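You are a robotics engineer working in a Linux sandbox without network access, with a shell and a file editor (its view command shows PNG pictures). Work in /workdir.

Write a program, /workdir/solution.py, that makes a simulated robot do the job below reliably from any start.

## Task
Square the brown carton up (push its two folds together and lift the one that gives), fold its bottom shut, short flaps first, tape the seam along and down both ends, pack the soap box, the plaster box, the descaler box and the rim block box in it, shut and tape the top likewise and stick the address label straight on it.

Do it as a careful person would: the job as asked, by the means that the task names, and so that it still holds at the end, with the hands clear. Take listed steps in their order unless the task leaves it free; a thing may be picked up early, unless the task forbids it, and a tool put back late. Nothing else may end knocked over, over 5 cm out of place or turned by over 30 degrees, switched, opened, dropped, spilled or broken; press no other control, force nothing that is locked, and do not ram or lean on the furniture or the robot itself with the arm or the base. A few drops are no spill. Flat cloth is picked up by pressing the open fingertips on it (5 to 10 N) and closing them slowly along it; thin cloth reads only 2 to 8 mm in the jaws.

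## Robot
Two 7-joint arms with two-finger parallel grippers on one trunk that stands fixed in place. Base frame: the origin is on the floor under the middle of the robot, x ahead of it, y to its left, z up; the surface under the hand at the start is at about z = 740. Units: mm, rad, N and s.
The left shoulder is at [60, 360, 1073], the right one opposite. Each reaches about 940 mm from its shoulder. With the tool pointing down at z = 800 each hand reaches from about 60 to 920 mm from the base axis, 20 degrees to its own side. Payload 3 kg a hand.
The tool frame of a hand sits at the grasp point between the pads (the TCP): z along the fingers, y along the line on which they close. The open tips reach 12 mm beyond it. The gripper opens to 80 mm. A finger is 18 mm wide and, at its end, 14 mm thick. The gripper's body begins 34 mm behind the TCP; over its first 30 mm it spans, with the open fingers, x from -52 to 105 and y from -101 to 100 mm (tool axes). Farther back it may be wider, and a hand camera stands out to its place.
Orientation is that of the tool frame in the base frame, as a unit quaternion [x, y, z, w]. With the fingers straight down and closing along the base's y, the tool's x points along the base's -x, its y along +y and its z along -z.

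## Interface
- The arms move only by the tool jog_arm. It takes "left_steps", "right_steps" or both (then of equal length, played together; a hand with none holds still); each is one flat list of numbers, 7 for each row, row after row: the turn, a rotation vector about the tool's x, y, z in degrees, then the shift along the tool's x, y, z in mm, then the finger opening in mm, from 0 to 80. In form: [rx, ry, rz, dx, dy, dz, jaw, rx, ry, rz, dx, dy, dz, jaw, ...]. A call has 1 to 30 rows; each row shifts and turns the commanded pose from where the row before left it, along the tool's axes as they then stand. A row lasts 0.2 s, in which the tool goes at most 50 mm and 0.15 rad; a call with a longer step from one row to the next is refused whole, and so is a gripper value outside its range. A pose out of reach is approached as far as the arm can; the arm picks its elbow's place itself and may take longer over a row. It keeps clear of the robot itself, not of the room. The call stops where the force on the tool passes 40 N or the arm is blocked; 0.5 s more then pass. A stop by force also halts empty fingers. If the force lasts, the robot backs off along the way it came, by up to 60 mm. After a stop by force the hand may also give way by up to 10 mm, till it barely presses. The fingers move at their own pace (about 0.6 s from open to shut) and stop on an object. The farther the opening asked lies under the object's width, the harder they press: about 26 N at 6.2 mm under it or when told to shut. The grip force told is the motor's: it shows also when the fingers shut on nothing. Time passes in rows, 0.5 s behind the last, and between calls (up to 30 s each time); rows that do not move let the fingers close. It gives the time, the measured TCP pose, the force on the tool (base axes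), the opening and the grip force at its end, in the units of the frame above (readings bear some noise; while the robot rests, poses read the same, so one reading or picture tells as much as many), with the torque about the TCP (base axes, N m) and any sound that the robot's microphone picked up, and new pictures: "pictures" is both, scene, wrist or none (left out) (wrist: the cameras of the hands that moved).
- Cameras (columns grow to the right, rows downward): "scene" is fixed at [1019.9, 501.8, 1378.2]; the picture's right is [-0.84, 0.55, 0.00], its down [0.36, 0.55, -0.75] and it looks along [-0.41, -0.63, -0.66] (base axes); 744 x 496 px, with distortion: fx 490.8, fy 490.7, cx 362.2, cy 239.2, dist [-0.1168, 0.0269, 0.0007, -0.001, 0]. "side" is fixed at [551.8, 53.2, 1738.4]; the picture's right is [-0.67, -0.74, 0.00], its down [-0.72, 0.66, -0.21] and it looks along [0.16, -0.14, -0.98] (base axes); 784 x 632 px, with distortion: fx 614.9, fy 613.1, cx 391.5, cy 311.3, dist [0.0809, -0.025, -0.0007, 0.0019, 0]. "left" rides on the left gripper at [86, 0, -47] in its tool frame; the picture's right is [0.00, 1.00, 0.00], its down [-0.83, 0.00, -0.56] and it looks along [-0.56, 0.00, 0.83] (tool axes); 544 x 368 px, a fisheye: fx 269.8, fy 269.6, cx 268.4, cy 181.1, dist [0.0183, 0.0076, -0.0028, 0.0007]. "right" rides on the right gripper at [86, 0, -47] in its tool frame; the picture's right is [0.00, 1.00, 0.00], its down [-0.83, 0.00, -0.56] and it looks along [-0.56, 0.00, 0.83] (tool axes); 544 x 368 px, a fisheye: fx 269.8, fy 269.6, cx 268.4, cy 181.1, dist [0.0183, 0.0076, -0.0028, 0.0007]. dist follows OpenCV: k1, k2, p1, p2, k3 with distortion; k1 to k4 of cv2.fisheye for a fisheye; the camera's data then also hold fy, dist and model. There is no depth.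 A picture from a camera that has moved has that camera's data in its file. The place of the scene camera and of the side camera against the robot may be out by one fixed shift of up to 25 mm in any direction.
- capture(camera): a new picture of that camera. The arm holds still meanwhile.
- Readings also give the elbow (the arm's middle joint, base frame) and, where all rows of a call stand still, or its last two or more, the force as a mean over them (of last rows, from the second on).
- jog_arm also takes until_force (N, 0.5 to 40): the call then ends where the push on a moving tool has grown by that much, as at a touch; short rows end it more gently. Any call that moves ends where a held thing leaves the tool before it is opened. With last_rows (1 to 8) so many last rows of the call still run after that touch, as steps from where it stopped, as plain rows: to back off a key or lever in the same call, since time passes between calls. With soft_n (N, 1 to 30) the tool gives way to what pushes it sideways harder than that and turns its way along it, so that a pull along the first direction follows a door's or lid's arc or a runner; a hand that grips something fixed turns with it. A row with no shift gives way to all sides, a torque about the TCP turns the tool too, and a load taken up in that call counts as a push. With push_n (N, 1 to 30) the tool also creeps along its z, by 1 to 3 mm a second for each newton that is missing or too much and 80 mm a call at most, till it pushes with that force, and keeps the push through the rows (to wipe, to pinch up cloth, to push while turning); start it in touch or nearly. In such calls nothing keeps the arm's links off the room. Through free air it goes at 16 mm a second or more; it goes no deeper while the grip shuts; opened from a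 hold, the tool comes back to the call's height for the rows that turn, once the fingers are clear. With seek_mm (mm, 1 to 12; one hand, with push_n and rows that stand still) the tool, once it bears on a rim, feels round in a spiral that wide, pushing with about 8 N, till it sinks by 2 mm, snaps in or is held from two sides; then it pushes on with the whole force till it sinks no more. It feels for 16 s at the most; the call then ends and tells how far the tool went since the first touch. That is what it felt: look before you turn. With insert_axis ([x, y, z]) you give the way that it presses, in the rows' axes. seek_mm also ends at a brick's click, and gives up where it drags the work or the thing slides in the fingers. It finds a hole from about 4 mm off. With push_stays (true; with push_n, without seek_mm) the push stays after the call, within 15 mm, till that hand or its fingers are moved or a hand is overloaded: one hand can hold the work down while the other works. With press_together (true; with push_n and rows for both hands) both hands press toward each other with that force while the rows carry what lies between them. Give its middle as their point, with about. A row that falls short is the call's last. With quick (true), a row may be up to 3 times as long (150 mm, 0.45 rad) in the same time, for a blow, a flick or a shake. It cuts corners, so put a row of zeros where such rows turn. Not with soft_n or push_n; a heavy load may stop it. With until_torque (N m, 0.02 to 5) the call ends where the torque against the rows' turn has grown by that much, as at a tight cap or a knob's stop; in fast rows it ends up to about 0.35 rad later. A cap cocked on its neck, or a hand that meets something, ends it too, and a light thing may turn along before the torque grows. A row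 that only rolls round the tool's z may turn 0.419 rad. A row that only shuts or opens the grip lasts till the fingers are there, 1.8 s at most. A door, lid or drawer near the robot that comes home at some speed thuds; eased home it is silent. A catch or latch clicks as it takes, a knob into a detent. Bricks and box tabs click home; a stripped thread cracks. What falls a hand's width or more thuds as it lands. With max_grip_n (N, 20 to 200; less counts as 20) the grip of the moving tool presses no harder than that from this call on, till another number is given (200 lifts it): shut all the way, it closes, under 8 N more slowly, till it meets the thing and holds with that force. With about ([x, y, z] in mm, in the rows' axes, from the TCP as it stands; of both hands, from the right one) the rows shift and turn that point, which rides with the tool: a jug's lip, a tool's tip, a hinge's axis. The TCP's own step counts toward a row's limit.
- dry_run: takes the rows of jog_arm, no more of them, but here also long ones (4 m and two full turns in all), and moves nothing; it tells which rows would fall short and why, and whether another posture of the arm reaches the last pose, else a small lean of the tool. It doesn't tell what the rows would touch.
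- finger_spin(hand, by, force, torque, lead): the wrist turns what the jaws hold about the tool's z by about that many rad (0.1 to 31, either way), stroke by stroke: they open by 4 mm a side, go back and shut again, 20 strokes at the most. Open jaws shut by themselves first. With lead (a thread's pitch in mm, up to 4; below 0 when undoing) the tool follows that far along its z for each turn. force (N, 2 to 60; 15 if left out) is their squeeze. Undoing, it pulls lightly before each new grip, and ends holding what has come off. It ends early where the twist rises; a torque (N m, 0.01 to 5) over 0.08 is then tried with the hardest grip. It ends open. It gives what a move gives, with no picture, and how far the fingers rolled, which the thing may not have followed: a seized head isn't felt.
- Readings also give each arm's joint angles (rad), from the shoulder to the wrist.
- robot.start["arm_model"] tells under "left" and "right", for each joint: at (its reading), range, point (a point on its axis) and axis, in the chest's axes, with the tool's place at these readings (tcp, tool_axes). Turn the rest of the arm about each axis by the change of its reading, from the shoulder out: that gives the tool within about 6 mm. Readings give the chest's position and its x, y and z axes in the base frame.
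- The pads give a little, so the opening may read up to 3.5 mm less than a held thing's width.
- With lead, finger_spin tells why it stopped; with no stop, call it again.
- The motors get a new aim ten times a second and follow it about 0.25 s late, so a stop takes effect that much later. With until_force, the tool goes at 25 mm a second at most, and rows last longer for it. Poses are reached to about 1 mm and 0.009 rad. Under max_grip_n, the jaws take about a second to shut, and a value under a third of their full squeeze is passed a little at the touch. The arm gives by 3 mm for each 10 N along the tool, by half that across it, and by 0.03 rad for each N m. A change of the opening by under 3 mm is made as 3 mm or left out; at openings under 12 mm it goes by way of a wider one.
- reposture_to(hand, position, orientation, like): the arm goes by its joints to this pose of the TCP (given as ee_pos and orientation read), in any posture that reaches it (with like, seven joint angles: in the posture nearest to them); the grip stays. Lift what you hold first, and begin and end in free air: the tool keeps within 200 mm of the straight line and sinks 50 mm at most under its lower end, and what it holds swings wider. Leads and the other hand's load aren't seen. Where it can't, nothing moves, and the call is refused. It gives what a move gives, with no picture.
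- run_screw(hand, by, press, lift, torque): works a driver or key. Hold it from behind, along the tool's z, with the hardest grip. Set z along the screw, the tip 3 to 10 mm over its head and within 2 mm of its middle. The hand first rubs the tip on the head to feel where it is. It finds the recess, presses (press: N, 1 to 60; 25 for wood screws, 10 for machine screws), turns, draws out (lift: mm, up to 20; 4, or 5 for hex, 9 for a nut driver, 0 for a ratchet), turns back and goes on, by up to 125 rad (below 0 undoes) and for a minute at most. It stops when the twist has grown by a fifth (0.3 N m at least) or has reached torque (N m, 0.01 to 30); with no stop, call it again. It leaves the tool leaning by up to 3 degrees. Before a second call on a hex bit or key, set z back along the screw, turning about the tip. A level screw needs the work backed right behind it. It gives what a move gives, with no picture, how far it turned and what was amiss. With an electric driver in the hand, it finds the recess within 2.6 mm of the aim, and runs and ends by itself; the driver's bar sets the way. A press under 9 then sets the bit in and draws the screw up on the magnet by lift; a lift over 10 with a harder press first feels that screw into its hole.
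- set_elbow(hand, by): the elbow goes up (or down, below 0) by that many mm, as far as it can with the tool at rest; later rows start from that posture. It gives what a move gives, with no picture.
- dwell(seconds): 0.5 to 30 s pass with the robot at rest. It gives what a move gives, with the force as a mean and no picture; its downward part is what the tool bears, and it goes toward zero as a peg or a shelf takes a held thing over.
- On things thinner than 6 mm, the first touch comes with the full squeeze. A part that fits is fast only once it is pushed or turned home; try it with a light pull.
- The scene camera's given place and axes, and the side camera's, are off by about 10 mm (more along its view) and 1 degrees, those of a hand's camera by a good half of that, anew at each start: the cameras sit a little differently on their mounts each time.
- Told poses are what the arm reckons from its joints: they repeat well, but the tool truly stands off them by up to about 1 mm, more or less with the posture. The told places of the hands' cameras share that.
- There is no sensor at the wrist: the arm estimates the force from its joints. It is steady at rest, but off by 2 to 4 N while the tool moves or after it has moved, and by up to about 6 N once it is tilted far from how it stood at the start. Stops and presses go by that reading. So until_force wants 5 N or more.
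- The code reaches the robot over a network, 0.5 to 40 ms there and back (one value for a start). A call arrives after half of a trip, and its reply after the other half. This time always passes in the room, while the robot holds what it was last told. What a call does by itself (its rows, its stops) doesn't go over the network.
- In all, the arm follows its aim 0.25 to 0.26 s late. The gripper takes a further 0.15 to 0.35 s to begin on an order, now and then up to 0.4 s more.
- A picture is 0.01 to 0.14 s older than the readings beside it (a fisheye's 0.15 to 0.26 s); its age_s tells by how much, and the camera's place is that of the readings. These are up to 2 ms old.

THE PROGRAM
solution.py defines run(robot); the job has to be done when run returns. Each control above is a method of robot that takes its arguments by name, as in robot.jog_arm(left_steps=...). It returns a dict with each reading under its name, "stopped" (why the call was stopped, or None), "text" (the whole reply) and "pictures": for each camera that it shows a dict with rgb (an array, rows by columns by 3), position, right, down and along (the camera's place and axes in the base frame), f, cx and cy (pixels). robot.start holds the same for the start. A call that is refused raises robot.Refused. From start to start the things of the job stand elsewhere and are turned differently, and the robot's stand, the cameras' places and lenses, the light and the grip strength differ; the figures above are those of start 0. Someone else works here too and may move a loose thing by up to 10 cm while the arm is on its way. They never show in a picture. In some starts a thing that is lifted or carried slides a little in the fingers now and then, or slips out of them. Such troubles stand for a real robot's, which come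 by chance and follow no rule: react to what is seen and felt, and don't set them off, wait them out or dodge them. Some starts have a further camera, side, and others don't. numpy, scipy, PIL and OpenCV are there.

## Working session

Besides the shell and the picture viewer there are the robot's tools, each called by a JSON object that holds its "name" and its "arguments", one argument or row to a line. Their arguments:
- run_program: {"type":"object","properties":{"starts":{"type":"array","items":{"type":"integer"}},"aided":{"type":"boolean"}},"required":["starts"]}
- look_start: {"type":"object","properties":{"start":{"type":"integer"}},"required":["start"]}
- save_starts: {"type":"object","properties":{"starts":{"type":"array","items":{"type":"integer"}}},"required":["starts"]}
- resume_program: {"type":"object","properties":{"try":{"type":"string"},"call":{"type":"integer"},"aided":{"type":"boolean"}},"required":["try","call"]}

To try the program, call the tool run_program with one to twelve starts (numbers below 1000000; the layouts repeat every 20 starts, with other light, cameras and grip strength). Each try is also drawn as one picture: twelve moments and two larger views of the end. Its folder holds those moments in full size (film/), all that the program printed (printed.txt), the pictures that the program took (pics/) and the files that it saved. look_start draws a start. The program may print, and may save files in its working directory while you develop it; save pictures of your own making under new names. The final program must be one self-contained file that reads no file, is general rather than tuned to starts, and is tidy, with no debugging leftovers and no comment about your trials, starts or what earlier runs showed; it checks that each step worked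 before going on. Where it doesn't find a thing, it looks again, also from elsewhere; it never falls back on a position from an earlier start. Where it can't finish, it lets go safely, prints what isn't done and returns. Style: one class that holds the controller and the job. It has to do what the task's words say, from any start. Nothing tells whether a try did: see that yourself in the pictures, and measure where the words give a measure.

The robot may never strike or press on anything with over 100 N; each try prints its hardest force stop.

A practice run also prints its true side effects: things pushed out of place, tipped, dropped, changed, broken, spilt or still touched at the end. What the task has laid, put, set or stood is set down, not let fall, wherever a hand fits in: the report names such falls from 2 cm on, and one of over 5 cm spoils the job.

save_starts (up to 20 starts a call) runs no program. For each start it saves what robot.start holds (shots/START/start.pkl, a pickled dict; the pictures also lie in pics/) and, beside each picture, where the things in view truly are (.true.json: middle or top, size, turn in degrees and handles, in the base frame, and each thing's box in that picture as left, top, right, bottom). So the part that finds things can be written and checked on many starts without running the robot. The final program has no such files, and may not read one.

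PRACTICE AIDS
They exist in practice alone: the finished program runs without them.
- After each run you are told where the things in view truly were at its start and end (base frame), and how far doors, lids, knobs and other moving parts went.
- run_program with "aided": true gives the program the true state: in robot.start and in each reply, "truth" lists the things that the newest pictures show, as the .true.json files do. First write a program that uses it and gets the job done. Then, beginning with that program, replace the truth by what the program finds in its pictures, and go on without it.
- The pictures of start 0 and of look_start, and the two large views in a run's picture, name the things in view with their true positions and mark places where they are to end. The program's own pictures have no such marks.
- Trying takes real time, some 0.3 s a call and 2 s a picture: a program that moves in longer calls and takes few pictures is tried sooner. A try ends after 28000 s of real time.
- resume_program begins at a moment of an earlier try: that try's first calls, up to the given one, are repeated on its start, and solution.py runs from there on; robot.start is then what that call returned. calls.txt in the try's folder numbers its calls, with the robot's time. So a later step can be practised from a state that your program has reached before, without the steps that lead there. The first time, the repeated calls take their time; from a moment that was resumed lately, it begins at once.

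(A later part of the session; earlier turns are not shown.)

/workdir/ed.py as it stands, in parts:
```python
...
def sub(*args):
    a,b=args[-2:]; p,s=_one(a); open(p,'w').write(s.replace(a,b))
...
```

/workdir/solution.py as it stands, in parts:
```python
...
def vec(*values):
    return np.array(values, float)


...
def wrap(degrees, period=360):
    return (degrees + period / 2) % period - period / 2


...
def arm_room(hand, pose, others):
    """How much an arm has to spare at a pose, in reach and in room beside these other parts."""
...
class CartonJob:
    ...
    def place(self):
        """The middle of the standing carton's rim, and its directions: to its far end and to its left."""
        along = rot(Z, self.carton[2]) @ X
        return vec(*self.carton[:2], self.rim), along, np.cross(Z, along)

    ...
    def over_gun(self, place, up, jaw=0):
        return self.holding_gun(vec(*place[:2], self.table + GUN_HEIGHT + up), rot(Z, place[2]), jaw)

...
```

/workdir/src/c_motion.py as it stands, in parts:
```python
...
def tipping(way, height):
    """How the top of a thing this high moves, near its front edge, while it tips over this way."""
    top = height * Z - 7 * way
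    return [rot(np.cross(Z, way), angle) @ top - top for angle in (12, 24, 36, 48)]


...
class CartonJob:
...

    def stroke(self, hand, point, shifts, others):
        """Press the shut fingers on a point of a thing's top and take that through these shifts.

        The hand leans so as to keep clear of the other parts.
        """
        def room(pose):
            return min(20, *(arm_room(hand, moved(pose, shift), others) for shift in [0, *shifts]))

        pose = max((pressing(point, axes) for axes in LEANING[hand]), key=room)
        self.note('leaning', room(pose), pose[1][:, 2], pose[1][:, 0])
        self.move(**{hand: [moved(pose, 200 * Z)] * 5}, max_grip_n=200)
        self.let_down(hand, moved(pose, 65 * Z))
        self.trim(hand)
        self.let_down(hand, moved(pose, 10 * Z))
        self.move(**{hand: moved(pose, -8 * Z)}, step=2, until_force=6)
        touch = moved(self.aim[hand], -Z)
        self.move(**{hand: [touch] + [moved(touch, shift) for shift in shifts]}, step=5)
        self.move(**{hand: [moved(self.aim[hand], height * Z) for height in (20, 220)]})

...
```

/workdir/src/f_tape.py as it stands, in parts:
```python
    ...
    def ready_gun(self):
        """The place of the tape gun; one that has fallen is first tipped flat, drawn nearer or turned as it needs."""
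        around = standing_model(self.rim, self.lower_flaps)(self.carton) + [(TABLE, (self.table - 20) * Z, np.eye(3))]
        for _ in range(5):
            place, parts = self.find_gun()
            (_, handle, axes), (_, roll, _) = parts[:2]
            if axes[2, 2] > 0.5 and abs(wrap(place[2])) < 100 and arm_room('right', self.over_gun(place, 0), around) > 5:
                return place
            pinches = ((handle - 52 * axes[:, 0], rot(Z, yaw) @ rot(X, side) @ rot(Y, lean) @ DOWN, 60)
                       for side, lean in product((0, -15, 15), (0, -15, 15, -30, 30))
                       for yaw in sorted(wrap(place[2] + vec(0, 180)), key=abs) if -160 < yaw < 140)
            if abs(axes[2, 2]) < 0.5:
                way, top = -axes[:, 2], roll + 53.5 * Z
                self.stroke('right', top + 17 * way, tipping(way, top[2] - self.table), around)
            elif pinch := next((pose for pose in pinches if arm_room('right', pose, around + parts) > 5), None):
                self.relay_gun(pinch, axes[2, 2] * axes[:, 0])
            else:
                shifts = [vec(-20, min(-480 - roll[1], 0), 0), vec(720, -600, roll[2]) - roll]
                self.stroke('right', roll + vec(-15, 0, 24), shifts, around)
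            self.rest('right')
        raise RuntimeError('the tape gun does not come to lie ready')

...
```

```bash
cd /workdir && cat src/z_run.py src/h_label.py x8.py build.sh; cat src/a_geom.py
```

```text
    # ------------------------------------------------------------ the job

    def withdraw(self):
        """Back both hands off what they touch, put back what they hold, and bring them to rest."""
        ups = {}
        for hand in HANDS:
            position, axes, _ = self.pose(hand)
            self.aim[hand] = position, axes, self.aim[hand][2]
            if hand == 'left' or not self.holds(hand):
                stretched = self.reply[hand + '_joint angles'][3] < 0.9
                inward = 40 * stretched * unit((SHOULDER[hand] - position) * (1, 1, 0))
                back = position - 20 * axes[:, 2] + inward
                ups[hand] = (vec(*(back + inward)[:2], max(back[2], self.table + 300, (self.rim or 0) + 120)),)
                with suppress(RuntimeError):
                    self.move(**{hand: [(back,), ups[hand]]}, step=15)
        self.move(**ups, step=15)
        if self.holds('left'):
            self.move([moved(self.taken_from[:2], height * Z) for height in (220, 20)], step=25)
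            self.move(self.taken_from[:2], step=4, until_force=10)
            self.wait('left', 4, self.taken_from[2])
            self.move(moved(self.taken_from, 220 * Z))
        if self.holds('right'):
            self.return_gun()
        self.rest(*HANDS)

    def attempt(self, step, tries):
        """Try a step until it works, and tell whether it did."""
        for tried in range(tries):
            try:
                if tried:
                    self.withdraw()
                if tried and self.carton is not None:
                    self.review()
                step()
                return True
            except (RuntimeError, self.robot.Refused) as trouble:
                print('Trouble:', trouble)
                self.note('TROUBLE', str(trouble))
        with suppress(RuntimeError, self.robot.Refused):
            self.withdraw()
        return False

    def steps(self):
        """What is to be done, how, and how often that may be tried."""
        def closing(end):
            return [('fold the short %s flaps' % end, self.fold_short_flaps, 3),
                    ('fold the long %s flaps' % end, self.fold_long_flaps, 3), ('tape the ' + end, self.tape, 6)]

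        return [('look over the table', self.survey, 2), ('square the carton up', self.square_up, 4),
                *closing('bottom'), ('turn the carton over', self.turn_over, 2),
                *[('pack the ' + name, partial(self.pack_on_pile if i else self.pack_at_end, name), 6)
                  for i, name in enumerate(BOXES)],
                ('slide the carton out', self.slide_out, 3), *closing('top'),
                ('put the tape gun back', self.tidy_gun, 3), ('peel the label', self.peel_label, 3),
                ('stick the label on', self.lay_label, 1)]

    def run(self):
        steps = self.steps()
        while steps and self.attempt(*steps[0][1:]):
            steps.pop(0)
        print('Not done: ' + ', '.join(name for name, *_ in steps) if steps else 'The job is done.')


def run(robot):
    CartonJob(robot).run()

    # ------------------------------------------------------------ the label

    def peel_label(self):
        """Pinch the label's free end from the front and peel it off its feeder."""
        def pose(forward, up, jaw):
            out = rot(Z, self.label[2]) @ X
            point = vec(*self.label[:2], self.table + FEEDER_HEIGHT + up) + (forward + PINCH - LABEL[0] / 2) * out
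            return touching(point, frame(out - Z, np.cross(Z, out)), jaw)

        self.look_round('label')
        self.move([pose(-60, 160, 40), pose(-45, 30, 40)])
        self.trim('left')
        close, share = fit(level_model(LABEL, self.table + FEEDER_HEIGHT), self.label, (8, 8, 3), self.look('left'),
                           'white')
        if share < 0.5 or norm(close - self.label) > 6:
            raise RuntimeError('the label is no longer there')
        self.move([pose(-40, 0, 40), pose(0, 0, 40)], step=10, max_grip_n=200)
        self.move([pose(0, 0, 0)] * 2 + [pose(2, 6, 0), pose(3, 10, 0)] + [pose(3, 10, 0)] * 3)
        self.move([pose(4, 20, 0), pose(12, 45, 0), pose(28, 78, 0), pose(22, 115, 0)], step=5)
        self.move(pose(-60, 170, 0), step=15)
        if judge(level_model(LABEL, self.table + FEEDER_HEIGHT), close, self.look('left'), 'white')[1] > 0.4:
            raise RuntimeError('the label stays on its feeder')

    def lay_label(self):
        """Let the label's hanging end down on the left flap, hold it there, lay the rest and press it on."""
        def pose(x, z, tilt, jaw=0):
            point = centre + x * along + 44 * left + (3 + z) * Z + min(jaw, 4) * (sin(tilt) * along + cos(tilt) * Z)
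            return touching(point, frame(cos(tilt) * along - sin(tilt) * Z, left), jaw)

        def finger(x, up, side=38):
            axes = rot(left, -4) @ rot(Z, 20) @ rot(along, 38) @ frame(-Z, left)
            return touching(centre + x * along + side * left + (3 + up) * Z + 47 * axes[:, 1], axes, 80, -9)

        centre, along, left = self.place()
        self.move([pose(-10, 150, 45), pose(0, 110, 45)], [finger(60, 150, -150), finger(60, 50, -70)], step=15)
        self.trim(*HANDS)
        self.move([pose(*point) for point in ((0, 95, 45), (-2, 80, 45), (-8, 70, 45), (-18, 55, 48), (-27, 38, 52))],
                  step=4)
        self.move(right=[finger(50, 20, -20), finger(44, 12)], step=10)
        self.move(right=[finger(44, -4)] * 4, step=4)
        self.move([pose(-30, 24, 60)] + [pose(-30, 24, 60, 14)] * 4, step=4)
        self.move([pose(x, z, 60, 14) for x, z in ((-38, 20), (-50, 20), (-70, 22), (-90, 50))], step=4)
        self.move([pose(-110, 130, 60, 14)])
        self.rest('left')
        for x in (0, -38):
            self.move(right=[moved(self.aim['right'], 20 * Z), finger(x, 15)], step=10)
            self.move(right=[finger(x, -4)] * 4, step=4)
            self.note('dab', self.force('right'))
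        self.move(right=[finger(-38, 25), finger(0, 120, -100)], step=15)
        self.rest('right')
        self.move((centre - 40 * along + 44 * left + 110 * Z, rot(left, -25) @ frame(-Z, left), 80))
        found, share = fit(level_model(LABEL, self.rim + 3), (*(centre + 44 * left)[:2], self.carton[2]),
                           (20, 20, 8), self.look('left'), 'white')
        self.rest('left')
        if share < 0.7 or abs(found[2] - self.carton[2]) > 5:
            raise RuntimeError('the label is not flat and straight')
def after(job):
    def flip():
        job.gun_hold = GUN_HAND.T @ -GUN_GRASP, GUN_HAND.T
        place=job.ready_gun(); job.gun_place=vec(701,-619,10); _,h,ax=resting_gun(740,*GUN_STANCES[0])(place)[0]
        job.relay_gun((h-52*ax[:,0],rot(Z,place[2])@DOWN,60),-ax[:,0]); job.rest('right')
    def drop():
        job.take_gun()
        route=job.raising_gun()+[job.rolling(110,110,55,-130),job.rolling(140,95,80)]
        i=int(k); a,b=route[i],route[min(i+1,len(route)-1)]
        last=(a[0]+(k-i)*(b[0]-a[0]),a[1],0)
        job.move(right=route[:i+1]+[last],step=25,turn=5)
        job.wait('right',8,80); log('   dropped at',fm(job.pose('right')[0])); job.withdraw()
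    job.review=lambda:0
    for k in DROPS:
        log('== DROP',k)
        if not job.attempt(drop if k else flip,3): return
    job.attempt(job.tidy_gun,3)
DROPS=[0,5,5.3,5.6,6]
#!/bin/bash
# build.sh final | build.sh [end=N] [from=TRY_startS:STEP] [side=1] [extra=file]
cd /workdir; cat src/*.py > solution.py
[ "$1" = final ] && sed -i -E "/self\.note\(|gun_truth\(/d" solution.py
[ "$1" = final ] || python3 - "$@" <<'EOP'
import sys,pickle
D=dict(a.split('=') for a in sys.argv[1:]); out={k:int(v) for k,v in D.items() if k in('end','side','tries')}
if 'from' in D:
    t,s=D['from'].split(':'); st=pickle.load(open(f'runs/{t}/states.pkl','rb'))[int(s)]; out['state']=pickle.dumps(st); print('resume',t,'call',st[1])
open('solution.py','a').write(open('dev.py').read()+f'\nDEV={out!r}\n'+(open(D['extra']).read() if 'extra' in D else ''))
EOP
python3 -c "import ast;ast.parse(open('solution.py').read())"
"""Erect, tape, pack and label a carton with two arms, seeing through the hand cameras.

Lengths are in mm and angles in degrees.  A pose is (position, rotation matrix, jaw opening).
"""
import math
import re
from contextlib import suppress
from functools import partial
from itertools import combinations, product
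from types import SimpleNamespace

import cv2
import numpy as np
from scipy.ndimage import gaussian_filter1d
from scipy.optimize import least_squares
from scipy.spatial.transform import Rotation

X, Y, Z = np.eye(3)
HANDS = ('left', 'right')


def vec(*values):
    return np.array(values, float)


def sin(degrees):
    return math.sin(math.radians(degrees))


def cos(degrees):
    return math.cos(math.radians(degrees))


def norm(v):
    return float(np.linalg.norm(v))


def unit(v):
    return v / np.linalg.norm(v, axis=-1, keepdims=True)


def wrap(degrees, period=360):
    return (degrees + period / 2) % period - period / 2


def from_rotvec(v):
    return cv2.Rodrigues(np.asarray(v, float))[0]


def to_rotvec(matrix):
    return Rotation.from_matrix(matrix).as_rotvec()


def rot(axis, degrees):
    return from_rotvec(unit(axis) * math.radians(degrees))


def frame(z, x):
    """The rotation with this z axis whose x axis is nearest to x."""
    z = unit(z)
    x = unit(x - z * (x @ z))
    return np.column_stack([x, np.cross(z, x), z])


def moved(pose, shift):
    return (pose[0] + shift, *pose[1:])


DOWN = frame(-Z, -X)


# ---------------------------------------------------------------- hand cameras

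def project(view, points):
    """Pixels of points of the room in a fisheye view; those far off its axis land outside."""
    c = (points - view.origin) @ view.axes
    radius = np.hypot(c[..., 0], c[..., 1]) + 1e-9
    t = np.arctan2(radius, c[..., 2])
    t2, k = t * t, view.dist
    bent = np.where(t < 1.4, t * (1 + t2 * (k[0] + t2 * (k[1] + t2 * (k[2] + t2 * k[3])))), 9.0)
    return c[..., :2] * (bent / radius)[..., None] * view.focal + view.centre


def camera_rays(view, pixels):
    """Unit rays through pixels, in the camera's own axes."""
    xy = (pixels - view.centre) / view.focal
    bent = np.linalg.norm(xy, axis=-1, keepdims=True) + 1e-9
    t, k = bent, view.dist
    for _ in range(6):
        t2 = t * t
        t = bent / (1 + t2 * (k[0] + t2 * (k[1] + t2 * (k[2] + t2 * k[3]))))
    return np.concatenate([xy / bent * np.sin(t), np.cos(t)], axis=-1)


def remount(view, mount):
    """Place a view by its told pose and the error of its camera's mount (turn, then shift)."""
    origin, axes = view.told
    view.origin = origin + axes @ mount[3:]
    view.axes = axes @ from_rotvec(np.radians(mount[:3]))


def make_view(picture, tool, mount):
    u, _, vt = np.linalg.svd(np.column_stack([picture['right'], picture['down'], picture['along']]))
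    view = SimpleNamespace(
        told=(vec(*picture['position']), u @ vt), tool=tool, rgb=np.ascontiguousarray(picture['rgb']),
        focal=vec(picture['f'], picture['fy']), centre=vec(picture['cx'], picture['cy']), dist=picture['dist'])
    remount(view, mount)
    view.free = free_pixels(view)
    return view


def free_pixels(view):
    """Mask of the pixels that show neither the camera's own hand nor the rim of its lens."""
    height, width = view.rgb.shape[:2]
    grid = np.stack(np.meshgrid(np.arange(width), np.arange(height)), axis=-1)
    mask = (np.linalg.norm(grid - view.centre, axis=-1) < 1.08 * view.focal[0]).astype(np.uint8)
    position, axes, jaw = view.tool
    half = jaw / 2
    parts = [((-35, 35), (-105, 105), (-60, -30))]
    for side in (-1, 1):
        parts.append(((-13, 13), (side * (half - 4), side * (half + 19)), (-14, 16)))
        parts.append(((-15, 15), (side * (half + 2), side * (half + 31)), (-40, -6)))
    for part in parts:
        corners = np.array(list(product(part[0], np.linspace(*part[1], 7), part[2])))
        pixels = np.clip(project(view, position + corners @ axes.T), -2000, 2000)
        if part is parts[0]:
            pixels = pixels[corners[:, 2] > -40]
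            outline = np.vstack([pixels[7:], [[width * 2, height * 2], [-width, height * 2]]])
            cv2.fillPoly(mask, [outline.astype(np.int32)], 0)
        else:
            cv2.fillConvexPoly(mask, cv2.convexHull(pixels.astype(np.int32)), 0)
    mask[:2] = mask[-2:] = mask[:, :2] = mask[:, -2:] = 0
    return mask
```

```bash
cd /workdir && python3 - <<'E'
from ed import sub
sub('src/c_motion.py','def stroke(self, hand, point, shifts, others):','def stroke(self, hand, point, shifts, others, newtons=6):')
sub('src/c_motion.py',"step=2, until_force=6)\n        touch","step=2, until_force=newtons)\n        touch")
sub('src/f_tape.py',"self.stroke('right', roll + vec(-15, 0, 24), shifts, around)","self.stroke('right', roll + vec(-15, 0, 24), shifts, around, 13)")
sub('src/f_tape.py',"tipping(way, top[2] - self.table), around)","tipping(way, top[2] - self.table), around, 9)")
E
./build.sh final && awk 'length>120{print FILENAME": "FNR": "length}' solution.py; cat ed.py
```

```text
solution.py: 1053: 121
import glob
def _one(a):
    hits=[(p,s) for p in sorted(glob.glob('/workdir/src/*.py')) for s in [open(p).read()] for _ in range(s.count(a))]
    assert len(hits)==1,(len(hits),a); return hits[0]
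def sub(*args):
    a,b=args[-2:]; p,s=_one(a); open(p,'w').write(s.replace(a,b))
def between(*args):
    a,b,new=args[-3:]; p,s=_one(a); i=s.index(a); j=s.index(b,i) if b else len(s); open(p,'w').write(s[:i]+new+s[j:])
```

```bash
cd /workdir && python3 - <<'E'
from ed import sub
sub("""            if axes[2, 2] > 0.5 and abs(wrap(place[2])) < 100 and arm_room('right', self.over_gun(place, 0), around) > 5:
                return place
""","""            upright = axes[2, 2] > 0.5 and abs(wrap(place[2])) < 100
            if upright and arm_room('right', self.over_gun(place, 0), around) > 5:
                return place
""")
E
./build.sh final && awk 'length>120{print FILENAME": "FNR": "length}' solution.py; cp solution.py final_125.py
```

```text
(no output)
```

{"name": "run_program", "arguments": {
  "starts": [400,401,402,403,404,405,406,407]
}}

```text
start 400: the program ran to its end; ended at 1285 s after 629 calls; force stops 0; side effects: none; picture: runs/125_start400/film.png
truly, at the start (base frame, mm): brown carton middle [680.0, -180.0, 742.0], turned -81.0 degrees; soap box middle [728.0, 57.0, 755.0], turned -89.0 degrees; brown carton inside top [636.0, -187.0, 828.0], turned -81.0 degrees; plaster box middle [777.0, 214.0, 753.0], turned -114.0 degrees; descaler box middle [619.0, 26.0, 757.0], turned -101.0 degrees; rim block box middle [644.0, 204.0, 756.0], turned -86.0 degrees; address label middle [892.0, 103.0, 815.0], turned -102.0 degrees; brown carton left bottom flap middle [586.0, -160.0, 749.0], turned to 0.0 degrees (shut 90.0, open 0.0); brown carton front bottom flap middle [588.0, -195.0, 742.0], turned to 0.0 degrees (shut 90.0, open 0.0); brown carton left wall middle [675.0, -146.0, 749.0], turned to 2.0 degrees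 (shut 90.0, open 0.0); brown carton back bottom flap middle [614.0, -363.0, 752.0], turned to 0.0 degrees (shut 90.0, open 0.0); brown carton back wall middle [707.0, -348.0, 752.0], turned to 178.0 degrees (shut 90.0, open 0.0); label feeder middle [917.0, 97.0, 777.0], turned -102.0 degrees; brown carton left top flap middle [763.0, -131.0, 749.0], turned to 0.0 degrees (shut 90.0, open 0.0); brown carton front top flap middle [773.0, -166.0, 742.0], turned to 0.0 degrees (shut 90.0, open 0.0)
truly, at the end (base frame, mm): brown carton middle [710.0, -104.0, 792.0], turned -20.0 degrees; soap box middle [670.0, -213.0, 818.0], turned -110.0 degrees; brown carton inside top [680.0, -186.0, 748.0], turned -20.0 degrees; plaster box middle [670.0, -213.0, 790.0], turned -110.0 degrees; descaler box middle [666.0, -213.0, 760.0], turned -111.0 degrees; rim block box middle [749.0, -244.0, 763.0], turned -110.0 degrees; address label middle [696.0, -146.0, 845.0], turned -110.0 degrees; brown carton back top flap middle [665.0, -227.0, 843.0], turned to 90.2 degrees (shut 90.0, open 0.0); brown carton back wall middle [650.0, -268.0, 792.0], turned to 90.3 degrees (shut 90.0, open 0.0); brown carton left top flap middle [606.0, -159.0, 839.0], turned to 90.0 degrees (shut 90.0, open 0.0); brown carton front top flap middle [695.0, -145.0, 843.0], turned to 90.2 degrees (shut 90.0, open 0.0); brown carton right top flap middle [754.0, -213.0, 839.0], turned to 90.0 degrees (shut 90.0, open 0.0); brown carton left wall middle [566.0, -144.0, 792.0], turned to 89.7 degrees (shut 90.0, open 0.0); brown carton back bottom flap middle [665.0, -227.0, 742.0], turned to 90.0 degrees (shut 90.0, open 0.0); brown carton right wall middle [794.0, -228.0, 792.0], turned to 89.7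 degrees (shut 90.0, open 0.0); red tape gun middle [771.0, -589.0, 769.0], turned 9.0 degrees
truly, parts that move: brown carton left bottom flap turns from 90 (shut) to 0 (open) degrees: 0 at the start, 0 to 127.9 on the way, 89.7 at the end; brown carton front bottom flap turns from 90 (shut) to 0 (open) degrees: 0 at the start, -0.2 to 90.3 on the way, 90 at the end; brown carton left wall turns from 90 (shut) to 0 (open) degrees: 2 at the start, 2 to 127.1 on the way, 89.7 at the end; brown carton back bottom flap turns from 90 (shut) to 0 (open) degrees: 0 at the start, -0.1 to 90.3 on the way, 90 at the end; brown carton back wall turns from 90 (shut) to 0 (open) degrees: 178 at the start, 52.9 to 178 on the way, 90.3 at the end; brown carton left top flap turns from 90 (shut) to 0 (open) degrees: 0 at the start, 0 to 135.2 on the way, 90 at the end; brown carton front top flap turns from 90 (shut) to 0 (open) degrees: 0 at the start, -0.4 to 90.3 on the way, 90.2 at the end; brown carton back top flap turns from 90 (shut) to 0 (open) degrees: 0 at the start, -1.3 to 90.3 on the way, 90.2 at the end
Trouble: the tape does not cover the seam and both ends
The job is done.

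start 401: the program ran to its end; ended at 1064 s after 489 calls; force stops 0; side effects: none; picture: runs/125_start401/film.png
truly, at the start (base frame, mm): brown carton middle [718.0, -209.0, 742.0], turned -72.0 degrees; soap box middle [816.0, 4.0, 755.0], turned -110.0 degrees; brown carton inside top [675.0, -223.0, 828.0], turned -72.0 degrees; plaster box middle [777.0, 166.0, 753.0], turned -106.0 degrees; descaler box middle [682.0, 33.0, 757.0], turned -87.0 degrees; rim block box middle [655.0, 186.0, 756.0], turned -81.0 degrees; address label middle [916.0, 106.0, 815.0], turned -103.0 degrees; brown carton front bottom flap middle [628.0, -238.0, 742.0], turned to 0.0 degrees (shut 90.0, open 0.0); brown carton left bottom flap middle [621.0, -203.0, 749.0], turned to 0.0 degrees (shut 90.0, open 0.0); brown carton back bottom flap middle [679.0, -400.0, 752.0], turned to 0.0 degrees (shut 90.0, open 0.0); brown carton right bottom flap middle [693.0, -432.0, 745.0], turned to -0.0 degrees (shut 90.0, open 0.0); brown carton left wall middle [707.0, -176.0, 749.0], turned to 2.0 degrees (shut 90.0, open 0.0); brown carton back wall middle [769.0, -371.0, 752.0], turned to 178.0 degrees (shut 90.0, open 0.0); brown carton right wall middle [779.0, -405.0, 745.0], turned to 2.0 degrees (shut 90.0, open 0.0); brown carton left top flap middle [793.0, -149.0, 749.0], turned to 0.0 degrees (shut 90.0, open 0.0); brown carton front top flap middle [807.0, -181.0, 742.0], turned to 0.0 degrees (shut 90.0, open 0.0)
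truly, at the end (base frame, mm): brown carton middle [702.0, -97.0, 792.0], turned -19.0 degrees; soap box middle [670.0, -204.0, 818.0], turned -108.0 degrees; brown carton inside top [674.0, -180.0, 748.0], turned -19.0 degrees; plaster box middle [668.0, -206.0, 790.0], turned -108.0 degrees; descaler box middle [668.0, -205.0, 760.0], turned -108.0 degrees; rim block box middle [745.0, -233.0, 763.0], turned -109.0 degrees; address label middle [691.0, -136.0, 845.0], turned -109.0 degrees; brown carton back top flap middle [666.0, -223.0, 843.0], turned to 90.2 degrees (shut 90.0, open 0.0); brown carton back wall middle [652.0, -264.0, 792.0], turned to 92.3 degrees (shut 90.0, open 0.0); brown carton front top flap middle [688.0, -138.0, 843.0], turned to 90.2 degrees (shut 90.0, open 0.0); brown carton left top flap middle [603.0, -154.0, 839.0], turned to 90.0 degrees (shut 90.0, open 0.0); brown carton right top flap middle [751.0, -207.0, 839.0], turned to 90.0 degrees (shut 90.0, open 0.0); brown carton left wall middle [561.0, -142.0, 792.0], turned to 87.7 degrees (shut 90.0, open 0.0); brown carton back bottom flap middle [666.0, -223.0, 742.0], turned to 90.0 degrees (shut 90.0, open 0.0); brown carton right wall middle [792.0, -220.0, 792.0], turned to 87.7 degrees (shut 90.0, open 0.0); red tape gun middle [788.0, -585.0, 769.0], turned 9.0 degrees
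truly, parts that move: brown carton front bottom flap turns from 90 (shut) to 0 (open) degrees: 0 at the start, -0.2 to 90.3 on the way, 90 at the end; brown carton left bottom flap turns from 90 (shut) to 0 (open) degrees: 0 at the start, 0 to 127.1 on the way, 89.7 at the end; brown carton back bottom flap turns from 90 (shut) to 0 (open) degrees: 0 at the start, -0.9 to 90.3 on the way, 90 at the end; brown carton right bottom flap turns from 90 (shut) to 0 (open) degrees: -0 at the start, -0 to 137.8 on the way, 89.7 at the end; brown carton left wall turns from 90 (shut) to 0 (open) degrees: 2 at the start, 2 to 126.7 on the way, 87.7 at the end; brown carton back wall turns from 90 (shut) to 0 (open) degrees: 178 at the start, 53.3 to 178 on the way, 92.3 at the end; brown carton right wall turns from 90 (shut) to 0 (open) degrees: 2 at the start, 2 to 126.7 on the way, 87.7 at the end; brown carton left top flap turns from 90 (shut) to 0 (open) degrees: 0 at the start, 0 to 134.5 on the way, 90 at the end
The job is done.

start 402: the program ran to its end; ended at 1097 s after 504 calls; force stops 0; side effects: none; picture: runs/125_start402/film.png
truly, at the start (base frame, mm): brown carton middle [685.0, -168.0, 742.0], turned -74.0 degrees; soap box middle [763.0, 38.0, 755.0], turned -92.0 degrees; brown carton inside top [642.0, -181.0, 828.0], turned -74.0 degrees; plaster box middle [769.0, 169.0, 753.0], turned -94.0 degrees; descaler box middle [665.0, 27.0, 757.0], turned -92.0 degrees; rim block box middle [687.0, 199.0, 756.0], turned -78.0 degrees; address label middle [855.0, 139.0, 815.0], turned -94.0 degrees; brown carton back bottom flap middle [642.0, -358.0, 752.0], turned to 0.0 degrees (shut 90.0, open 0.0); brown carton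 front bottom flap middle [594.0, -194.0, 742.0], turned to 0.0 degrees (shut 90.0, open 0.0); brown carton left bottom flap middle [588.0, -160.0, 749.0], turned to 0.0 degrees (shut 90.0, open 0.0); brown carton right bottom flap middle [655.0, -390.0, 745.0], turned to -0.0 degrees (shut 90.0, open 0.0); brown carton back wall middle [732.0, -332.0, 752.0], turned to 178.0 degrees (shut 90.0, open 0.0); brown carton left wall middle [675.0, -135.0, 749.0], turned to 2.0 degrees (shut 90.0, open 0.0); brown carton back top flap middle [822.0, -306.0, 752.0], turned to 0.0 degrees (shut 90.0, open 0.0); brown carton front top flap middle [775.0, -142.0, 742.0], turned to 0.0 degrees (shut 90.0, open 0.0); brown carton left top flap middle [761.0, -110.0, 749.0], turned to 0.0 degrees (shut 90.0, open 0.0)
truly, at the end (base frame, mm): brown carton middle [707.0, -97.0, 792.0], turned -19.0 degrees; soap box middle [670.0, -204.0, 818.0], turned -109.0 degrees; brown carton inside top [679.0, -179.0, 748.0], turned -19.0 degrees; plaster box middle [668.0, -205.0, 790.0], turned -109.0 degrees; descaler box middle [669.0, -204.0, 760.0], turned -109.0 degrees; rim block box middle [747.0, -234.0, 763.0], turned -111.0 degrees; address label middle [696.0, -137.0, 845.0], turned -109.0 degrees; brown carton back top flap middle [667.0, -221.0, 843.0], turned to 90.2 degrees (shut 90.0, open 0.0); brown carton back wall middle [653.0, -262.0, 792.0], turned to 90.7 degrees (shut 90.0, open 0.0); brown carton front top flap middle [693.0, -138.0, 843.0], turned to 90.2 degrees (shut 90.0, open 0.0); brown carton left top flap middle [606.0, -154.0, 839.0], turned to 90.0 degrees (shut 90.0, open 0.0); brown carton right top flap middle [754.0, -206.0, 839.0], turned to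 90.0 degrees (shut 90.0, open 0.0); brown carton left wall middle [565.0, -140.0, 792.0], turned to 89.3 degrees (shut 90.0, open 0.0); brown carton back bottom flap middle [667.0, -221.0, 742.0], turned to 90.0 degrees (shut 90.0, open 0.0); brown carton right wall middle [795.0, -220.0, 792.0], turned to 89.3 degrees (shut 90.0, open 0.0); red tape gun middle [787.0, -581.0, 769.0], turned 9.0 degrees
truly, parts that move: brown carton back bottom flap turns from 90 (shut) to 0 (open) degrees: 0 at the start, -1 to 90.3 on the way, 90 at the end; brown carton front bottom flap turns from 90 (shut) to 0 (open) degrees: 0 at the start, 0 to 90.3 on the way, 90 at the end; brown carton left bottom flap turns from 90 (shut) to 0 (open) degrees: 0 at the start, 0 to 126.2 on the way, 89.7 at the end; brown carton right bottom flap turns from 90 (shut) to 0 (open) degrees: -0 at the start, -0 to 138.3 on the way, 89.7 at the end; brown carton back wall turns from 90 (shut) to 0 (open) degrees: 178 at the start, 53.5 to 178 on the way, 90.7 at the end; brown carton left wall turns from 90 (shut) to 0 (open) degrees: 2 at the start, 2 to 126.5 on the way, 89.3 at the end; brown carton back top flap turns from 90 (shut) to 0 (open) degrees: 0 at the start, -1.4 to 90.3 on the way, 90.2 at the end; brown carton front top flap turns from 90 (shut) to 0 (open) degrees: 0 at the start, -1.7 to 90.3 on the way, 90.2 at the end
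Trouble: the soap box is no longer there
The job is done.

start 403: the program ran to its end; ended at 1029 s after 477 calls; force stops 0; side effects: none; picture: runs/125_start403/film.png
truly, at the start (base frame, mm): brown carton middle [738.0, -201.0, 742.0], turned -91.0 degrees; soap box middle [785.0, 3.0, 755.0], turned -68.0 degrees; brown carton inside top [693.0, -201.0, 828.0], turned -91.0 degrees; plaster box middle [767.0, 138.0, 753.0], turned -103.0 degrees; descaler box middle [666.0, 27.0, 757.0], turned -90.0 degrees; rim block box middle [640.0, 200.0, 756.0], turned -115.0 degrees; address label middle [895.0, 99.0, 815.0], turned -88.0 degrees; brown carton front bottom flap middle [644.0, -200.0, 742.0], turned to 0.0 degrees (shut 90.0, open 0.0); brown carton left bottom flap middle [648.0, -165.0, 749.0], turned to 0.0 degrees (shut 90.0, open 0.0); brown carton back bottom flap middle [641.0, -370.0, 752.0], turned to 0.0 degrees (shut 90.0, open 0.0); brown carton right bottom flap middle [644.0, -405.0, 745.0], turned to -0.0 degrees (shut 90.0, open 0.0); brown carton left wall middle [738.0, -166.0, 749.0], turned to 2.0 degrees (shut 90.0, open 0.0); label feeder middle [921.0, 100.0, 777.0], turned -88.0 degrees; brown carton back wall middle [734.0, -371.0, 752.0], turned to 178.0 degrees (shut 90.0, open 0.0); brown carton right wall middle [734.0, -407.0, 745.0], turned to 2.0 degrees (shut 90.0, open 0.0)
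truly, at the end (base frame, mm): brown carton middle [706.0, -101.0, 792.0], turned -19.0 degrees; soap box middle [669.0, -209.0, 818.0], turned -109.0 degrees; brown carton inside top [678.0, -184.0, 748.0], turned -19.0 degrees; plaster box middle [668.0, -210.0, 790.0], turned -110.0 degrees; descaler box middle [668.0, -210.0, 760.0], turned -109.0 degrees; rim block box middle [747.0, -236.0, 763.0], turned -111.0 degrees; address label middle [698.0, -142.0, 845.0], turned -109.0 degrees; brown carton back top flap middle [666.0, -225.0, 843.0], turned to 90.2 degrees (shut 90.0, open 0.0); brown carton back wall middle [652.0, -266.0, 792.0], turned to 90.5 degrees (shut 90.0, open 0.0); brown carton front top flap middle [692.0, -142.0, 843.0], turned to 90.3 degrees (shut 90.0, open 0.0); brown carton left top flap middle [605.0, -158.0, 839.0], turned to 90.0 degrees (shut 90.0, open 0.0); brown carton right top flap middle [753.0, -209.0, 839.0], turned to 90.0 degrees (shut 90.0, open 0.0); brown carton left wall middle [564.0, -145.0, 792.0], turned to 89.5 degrees (shut 90.0, open 0.0); brown carton back bottom flap middle [666.0, -225.0, 742.0], turned to 90.0 degrees (shut 90.0, open 0.0); brown carton right wall middle [794.0, -223.0, 792.0], turned to 89.5 degrees (shut 90.0, open 0.0); red tape gun middle [789.0, -585.0, 769.0], turned 10.0 degrees
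truly, parts that move: brown carton front bottom flap turns from 90 (shut) to 0 (open) degrees: 0 at the start, -0.7 to 90.3 on the way, 90 at the end; brown carton left bottom flap turns from 90 (shut) to 0 (open) degrees: 0 at the start, 0 to 129 on the way, 89.7 at the end; brown carton back bottom flap turns from 90 (shut) to 0 (open) degrees: 0 at the start, -0.6 to 90.3 on the way, 90 at the end; brown carton right bottom flap turns from 90 (shut) to 0 (open) degrees: -0 at the start, -0 to 133.5 on the way, 89.7 at the end; brown carton left wall turns from 90 (shut) to 0 (open) degrees: 2 at the start, 2 to 126.8 on the way, 89.5 at the end; brown carton back wall turns from 90 (shut) to 0 (open) degrees: 178 at the start, 53.2 to 178 on the way, 90.5 at the end; brown carton right wall turns from 90 (shut) to 0 (open) degrees: 2 at the start, 2 to 126.8 on the way, 89.5 at the end; brown carton back top flap turns from 90 (shut) to 0 (open) degrees: 0 at the start, -1.3 to 90.3 on the way, 90.2 at the end
The job is done.

start 404: the program ran to its end; ended at 957 s after 448 calls; force stops 0; side effects: none; picture: runs/125_start404/film.png
truly, at the start (base frame, mm): brown carton middle [705.0, -167.0, 742.0], turned -78.0 degrees; soap box middle [725.0, 38.0, 755.0], turned -60.0 degrees; brown carton inside top [661.0, -176.0, 828.0], turned -78.0 degrees; plaster box middle [792.0, 183.0, 753.0], turned -109.0 degrees; descaler box middle [621.0, 26.0, 757.0], turned -116.0 degrees; rim block box middle [675.0, 163.0, 756.0], turned -75.0 degrees; address label middle [895.0, 44.0, 815.0], turned -108.0 degrees; brown carton back bottom flap middle [649.0, -353.0, 752.0], turned to 0.0 degrees (shut 90.0, open 0.0); brown carton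 right bottom flap middle [660.0, -386.0, 745.0], turned to -0.0 degrees (shut 90.0, open 0.0); brown carton front bottom flap middle [613.0, -186.0, 742.0], turned to 0.0 degrees (shut 90.0, open 0.0); brown carton left bottom flap middle [609.0, -151.0, 749.0], turned to 0.0 degrees (shut 90.0, open 0.0); brown carton back wall middle [741.0, -333.0, 752.0], turned to 178.0 degrees (shut 90.0, open 0.0); brown carton left wall middle [697.0, -132.0, 749.0], turned to 2.0 degrees (shut 90.0, open 0.0); brown carton left top flap middle [785.0, -113.0, 749.0], turned to 0.0 degrees (shut 90.0, open 0.0); label feeder middle [920.0, 36.0, 777.0], turned -108.0 degrees; brown carton back top flap middle [832.0, -313.0, 752.0], turned to 0.0 degrees (shut 90.0, open 0.0)
truly, at the end (base frame, mm): brown carton middle [701.0, -101.0, 792.0], turned -20.0 degrees; soap box middle [665.0, -208.0, 818.0], turned -110.0 degrees; brown carton inside top [672.0, -182.0, 748.0], turned -20.0 degrees; plaster box middle [664.0, -209.0, 790.0], turned -110.0 degrees; descaler box middle [663.0, -209.0, 760.0], turned -110.0 degrees; rim block box middle [744.0, -237.0, 763.0], turned -110.0 degrees; address label middle [692.0, -143.0, 845.0], turned -110.0 degrees; brown carton back top flap middle [662.0, -225.0, 843.0], turned to 90.2 degrees (shut 90.0, open 0.0); brown carton back wall middle [648.0, -266.0, 792.0], turned to 92.0 degrees (shut 90.0, open 0.0); brown carton front top flap middle [686.0, -141.0, 843.0], turned to 90.3 degrees (shut 90.0, open 0.0); brown carton left top flap middle [601.0, -155.0, 839.0], turned to 90.0 degrees (shut 90.0, open 0.0); brown carton right top flap middle [748.0, -211.0, 839.0], turned to 90.0 degrees (shut 90.0, open 0.0);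 brown carton left wall middle [559.0, -142.0, 792.0], turned to 88.0 degrees (shut 90.0, open 0.0); brown carton back bottom flap middle [662.0, -225.0, 742.0], turned to 90.0 degrees (shut 90.0, open 0.0); brown carton right wall middle [789.0, -224.0, 792.0], turned to 88.0 degrees (shut 90.0, open 0.0); red tape gun middle [794.0, -589.0, 769.0], turned 9.0 degrees
truly, parts that move: brown carton back bottom flap turns from 90 (shut) to 0 (open) degrees: 0 at the start, -1.4 to 90.3 on the way, 90 at the end; brown carton right bottom flap turns from 90 (shut) to 0 (open) degrees: -0 at the start, -0.1 to 137.4 on the way, 89.7 at the end; brown carton front bottom flap turns from 90 (shut) to 0 (open) degrees: 0 at the start, -1 to 90.3 on the way, 90 at the end; brown carton left bottom flap turns from 90 (shut) to 0 (open) degrees: 0 at the start, 0 to 126.2 on the way, 89.7 at the end; brown carton back wall turns from 90 (shut) to 0 (open) degrees: 178 at the start, 53.3 to 178 on the way, 92 at the end; brown carton left wall turns from 90 (shut) to 0 (open) degrees: 2 at the start, 2 to 126.7 on the way, 88 at the end; brown carton left top flap turns from 90 (shut) to 0 (open) degrees: 0 at the start, 0 to 134.7 on the way, 90 at the end; brown carton back top flap turns from 90 (shut) to 0 (open) degrees: 0 at the start, -1.4 to 90.3 on the way, 90.2 at the end
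The job is done.

start 405: the program ran to its end; ended at 1077 s after 505 calls; force stops 0; side effects: none; picture: runs/125_start405/film.png
truly, at the start (base frame, mm): brown carton middle [751.0, -165.0, 742.0], turned -107.0 degrees; soap box middle [765.0, 46.0, 755.0], turned -81.0 degrees; brown carton inside top [708.0, -152.0, 828.0], turned -107.0 degrees; plaster box middle [757.0, 210.0, 753.0], turned -95.0 degrees; descaler box middle [644.0, 52.0, 757.0], turned -124.0 degrees; rim block box middle [666.0, 182.0, 756.0], turned -79.0 degrees; address label middle [883.0, 73.0, 815.0], turned -61.0 degrees; brown carton back bottom flap middle [612.0, -300.0, 752.0], turned to 0.0 degrees (shut 90.0, open 0.0); brown carton right bottom flap middle [605.0, -334.0, 745.0], turned to -0.0 degrees (shut 90.0, open 0.0); brown carton back wall middle [702.0, -327.0, 752.0], turned to 178.0 degrees (shut 90.0, open 0.0); brown carton front bottom flap middle [661.0, -137.0, 742.0], turned to 0.0 degrees (shut 90.0, open 0.0); brown carton left bottom flap middle [675.0, -105.0, 749.0], turned to 0.0 degrees (shut 90.0, open 0.0); brown carton back top flap middle [791.0, -354.0, 752.0], turned to 0.0 degrees (shut 90.0, open 0.0); brown carton left wall middle [761.0, -131.0, 749.0], turned to 2.0 degrees (shut 90.0, open 0.0); brown carton front top flap middle [841.0, -192.0, 742.0], turned to 0.0 degrees (shut 90.0, open 0.0); brown carton left top flap middle [847.0, -157.0, 749.0], turned to 0.0 degrees (shut 90.0, open 0.0)
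truly, at the end (base frame, mm): brown carton middle [708.0, -102.0, 792.0], turned -19.0 degrees; soap box middle [672.0, -206.0, 818.0], turned -111.0 degrees; brown carton inside top [680.0, -184.0, 748.0], turned -19.0 degrees; plaster box middle [671.0, -209.0, 790.0], turned -110.0 degrees; descaler box middle [670.0, -209.0, 760.0], turned -110.0 degrees; rim block box middle [747.0, -235.0, 763.0], turned -111.0 degrees; address label middle [700.0, -145.0, 845.0], turned -109.0 degrees; brown carton back top flap middle [666.0, -225.0, 843.0], turned to 90.2 degrees (shut 90.0, open 0.0); brown carton back wall middle [652.0, -266.0, 792.0], turned to 90.6 degrees (shut 90.0, open 0.0); brown carton front top flap middle [694.0, -143.0, 843.0], turned to 90.3 degrees (shut 90.0, open 0.0); brown carton left top flap middle [606.0, -158.0, 839.0], turned to 90.0 degrees (shut 90.0, open 0.0); brown carton right top flap middle [754.0, -210.0, 839.0], turned to 90.0 degrees (shut 90.0, open 0.0); brown carton left wall middle [565.0, -144.0, 792.0], turned to 89.4 degrees (shut 90.0, open 0.0); brown carton back bottom flap middle [666.0, -225.0, 742.0], turned to 90.0 degrees (shut 90.0, open 0.0); brown carton right wall middle [795.0, -225.0, 792.0], turned to 89.4 degrees (shut 90.0, open 0.0); red tape gun middle [790.0, -585.0, 769.0], turned 10.0 degrees
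truly, parts that move: brown carton back bottom flap turns from 90 (shut) to 0 (open) degrees: 0 at the start, -1.2 to 90.3 on the way, 90 at the end; brown carton right bottom flap turns from 90 (shut) to 0 (open) degrees: -0 at the start, -0 to 136.2 on the way, 89.8 at the end; brown carton back wall turns from 90 (shut) to 0 (open) degrees: 178 at the start, 53.7 to 178 on the way, 90.6 at the end; brown carton front bottom flap turns from 90 (shut) to 0 (open) degrees: 0 at the start, -0.2 to 90.3 on the way, 90 at the end; brown carton left bottom flap turns from 90 (shut) to 0 (open) degrees: 0 at the start, 0 to 127.6 on the way, 89.7 at the end; brown carton back top flap turns from 90 (shut) to 0 (open) degrees: 0 at the start, -3.4 to 90.3 on the way, 90.2 at the end; brown carton left wall turns from 90 (shut) to 0 (open) degrees: 2 at the start, 2 to 126.3 on the way, 89.4 at the end; brown carton front top flap turns from 90 (shut) to 0 (open) degrees: 0 at the start, -3.1 to 90.3 on the way, 90.3 at the end
Trouble: stopped in row 7 (right hand): the held thing left the tool; the commanded pose is now the measured one
Trouble: stopped in row 4 (right hand): the held thing left the tool; the commanded pose is now the measured one
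The job is done.

start 406: the program ran to its end; ended at 1066 s after 501 calls; force stops 0; side effects: none; picture: runs/125_start406/film.png
truly, at the start (base frame, mm): brown carton middle [759.0, -212.0, 742.0], turned -95.0 degrees; soap box middle [704.0, 48.0, 755.0], turned -94.0 degrees; brown carton inside top [715.0, -208.0, 828.0], turned -95.0 degrees; plaster box middle [789.0, 116.0, 753.0], turned -88.0 degrees; descaler box middle [613.0, 24.0, 757.0], turned -91.0 degrees; rim block box middle [670.0, 204.0, 756.0], turned -65.0 degrees; address label middle [897.0, 140.0, 815.0], turned -66.0 degrees; brown carton back bottom flap middle [650.0, -372.0, 752.0], turned to 0.0 degrees (shut 90.0, open 0.0); brown carton front bottom flap middle [666.0, -203.0, 742.0], turned to 0.0 degrees (shut 90.0, open 0.0); brown carton left bottom flap middle [673.0, -169.0, 749.0], turned to 0.0 degrees (shut 90.0, open 0.0); brown carton back wall middle [743.0, -381.0, 752.0], turned to 178.0 degrees (shut 90.0, open 0.0); brown carton left wall middle [762.0, -177.0, 749.0], turned to 2.0 degrees (shut 90.0, open 0.0)
truly, at the end (base frame, mm): brown carton middle [705.0, -101.0, 792.0], turned -19.0 degrees; soap box middle [668.0, -207.0, 818.0], turned -108.0 degrees; brown carton inside top [677.0, -183.0, 748.0], turned -19.0 degrees; plaster box middle [668.0, -209.0, 790.0], turned -108.0 degrees; descaler box middle [670.0, -210.0, 760.0], turned -108.0 degrees; rim block box middle [752.0, -238.0, 763.0], turned -109.0 degrees; address label middle [695.0, -143.0, 845.0], turned -108.0 degrees; brown carton back top flap middle [669.0, -226.0, 843.0], turned to 90.2 degrees (shut 90.0, open 0.0); brown carton back wall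 middle [655.0, -267.0, 792.0], turned to 92.2 degrees (shut 90.0, open 0.0); brown carton front top flap middle [691.0, -142.0, 843.0], turned to 90.3 degrees (shut 90.0, open 0.0); brown carton left top flap middle [606.0, -157.0, 839.0], turned to 90.0 degrees (shut 90.0, open 0.0); brown carton right top flap middle [754.0, -211.0, 839.0], turned to 90.0 degrees (shut 90.0, open 0.0); brown carton left wall middle [565.0, -145.0, 792.0], turned to 87.8 degrees (shut 90.0, open 0.0); brown carton back bottom flap middle [669.0, -226.0, 742.0], turned to 90.0 degrees (shut 90.0, open 0.0); brown carton right wall middle [795.0, -223.0, 792.0], turned to 87.8 degrees (shut 90.0, open 0.0); red tape gun middle [787.0, -578.0, 769.0], turned 13.0 degrees
truly, parts that move: brown carton back bottom flap turns from 90 (shut) to 0 (open) degrees: 0 at the start, -1.3 to 90.3 on the way, 90 at the end; brown carton front bottom flap turns from 90 (shut) to 0 (open) degrees: 0 at the start, -0.8 to 90.3 on the way, 90 at the end; brown carton left bottom flap turns from 90 (shut) to 0 (open) degrees: 0 at the start, 0 to 127 on the way, 89.7 at the end; brown carton back wall turns from 90 (shut) to 0 (open) degrees: 178 at the start, 53.5 to 178 on the way, 92.2 at the end; brown carton left wall turns from 90 (shut) to 0 (open) degrees: 2 at the start, 2 to 126.5 on the way, 87.8 at the end; brown carton back top flap turns from 90 (shut) to 0 (open) degrees: 0 at the start, -1.3 to 90.3 on the way, 90.2 at the end; brown carton front top flap turns from 90 (shut) to 0 (open) degrees: 0 at the start, -1.9 to 90.3 on the way, 90.3 at the end; brown carton right bottom flap turns from 90 (shut) to 0 (open) degrees: -0 at the start, -0 to 139.1 on the way, 89.8 at the end
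The job is done.

start 407: the program ran to its end; ended at 1015 s after 474 calls; force stops 0; side effects: none; picture: runs/125_start407/film.png
truly, at the start (base frame, mm): brown carton middle [737.0, -208.0, 742.0], turned -106.0 degrees; soap box middle [791.0, 51.0, 755.0], turned -98.0 degrees; brown carton inside top [694.0, -196.0, 828.0], turned -106.0 degrees; plaster box middle [790.0, 188.0, 753.0], turned -75.0 degrees; descaler box middle [669.0, 31.0, 757.0], turned -85.0 degrees; rim block box middle [675.0, 164.0, 756.0], turned -102.0 degrees; address label middle [912.0, 109.0, 815.0], turned -54.0 degrees; brown carton back bottom flap middle [599.0, -345.0, 752.0], turned to 0.0 degrees (shut 90.0, open 0.0); brown carton right bottom flap middle [593.0, -380.0, 745.0], turned to -0.0 degrees (shut 90.0, open 0.0); brown carton front bottom flap middle [647.0, -182.0, 742.0], turned to 0.0 degrees (shut 90.0, open 0.0); brown carton back wall middle [690.0, -372.0, 752.0], turned to 178.0 degrees (shut 90.0, open 0.0); brown carton left bottom flap middle [661.0, -150.0, 749.0], turned to 0.0 degrees (shut 90.0, open 0.0); brown carton right wall middle [680.0, -405.0, 745.0], turned to 2.0 degrees (shut 90.0, open 0.0); brown carton left wall middle [747.0, -175.0, 749.0], turned to 2.0 degrees (shut 90.0, open 0.0); brown carton back top flap middle [780.0, -398.0, 752.0], turned to 0.0 degrees (shut 90.0, open 0.0); brown carton right top flap middle [766.0, -430.0, 745.0], turned to -0.0 degrees (shut 90.0, open 0.0)
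truly, at the end (base frame, mm): brown carton middle [711.0, -101.0, 792.0], turned -19.0 degrees; soap box middle [671.0, -209.0, 818.0], turned -110.0 degrees; brown carton inside top [683.0, -183.0, 748.0], turned -19.0 degrees; plaster box middle [671.0, -208.0, 790.0], turned -110.0 degrees; descaler box middle [671.0, -208.0, 760.0], turned -110.0 degrees; rim block box middle [757.0, -237.0, 763.0], turned -110.0 degrees; address label middle [699.0, -143.0, 845.0], turned -108.0 degrees; brown carton back top flap middle [670.0, -225.0, 843.0], turned to 90.2 degrees (shut 90.0, open 0.0); brown carton back wall middle [656.0, -266.0, 792.0], turned to 90.6 degrees (shut 90.0, open 0.0); brown carton left top flap middle [609.0, -157.0, 839.0], turned to 90.0 degrees (shut 90.0, open 0.0); brown carton front top flap middle [697.0, -142.0, 843.0], turned to 90.2 degrees (shut 90.0, open 0.0); brown carton right top flap middle [758.0, -210.0, 839.0], turned to 90.0 degrees (shut 90.0, open 0.0); brown carton left wall middle [568.0, -144.0, 792.0], turned to 89.4 degrees (shut 90.0, open 0.0); brown carton back bottom flap middle [670.0, -225.0, 742.0], turned to 90.0 degrees (shut 90.0, open 0.0); brown carton right wall middle [799.0, -224.0, 792.0], turned to 89.4 degrees (shut 90.0, open 0.0); red tape gun middle [790.0, -585.0, 769.0], turned 10.0 degrees
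truly, parts that move: brown carton back bottom flap turns from 90 (shut) to 0 (open) degrees: 0 at the start, -2 to 90.3 on the way, 90 at the end; brown carton right bottom flap turns from 90 (shut) to 0 (open) degrees: -0 at the start, -0 to 141.3 on the way, 89.7 at the end; brown carton front bottom flap turns from 90 (shut) to 0 (open) degrees: 0 at the start, -1.2 to 90.3 on the way, 90 at the end; brown carton back wall turns from 90 (shut) to 0 (open) degrees: 178 at the start, 53.6 to 178 on the way, 90.6 at the end; brown carton left bottom flap turns from 90 (shut) to 0 (open) degrees: 0 at the start, 0 to 125.5 on the way, 89.7 at the end; brown carton right wall turns from 90 (shut) to 0 (open) degrees: 2 at the start, 2 to 126.4 on the way, 89.4 at the end; brown carton left wall turns from 90 (shut) to 0 (open) degrees: 2 at the start, 2 to 126.4 on the way, 89.4 at the end; brown carton back top flap turns from 90 (shut) to 0 (open) degrees: 0 at the start, -1.4 to 90.3 on the way, 90.2 at the end
The job is done.
```

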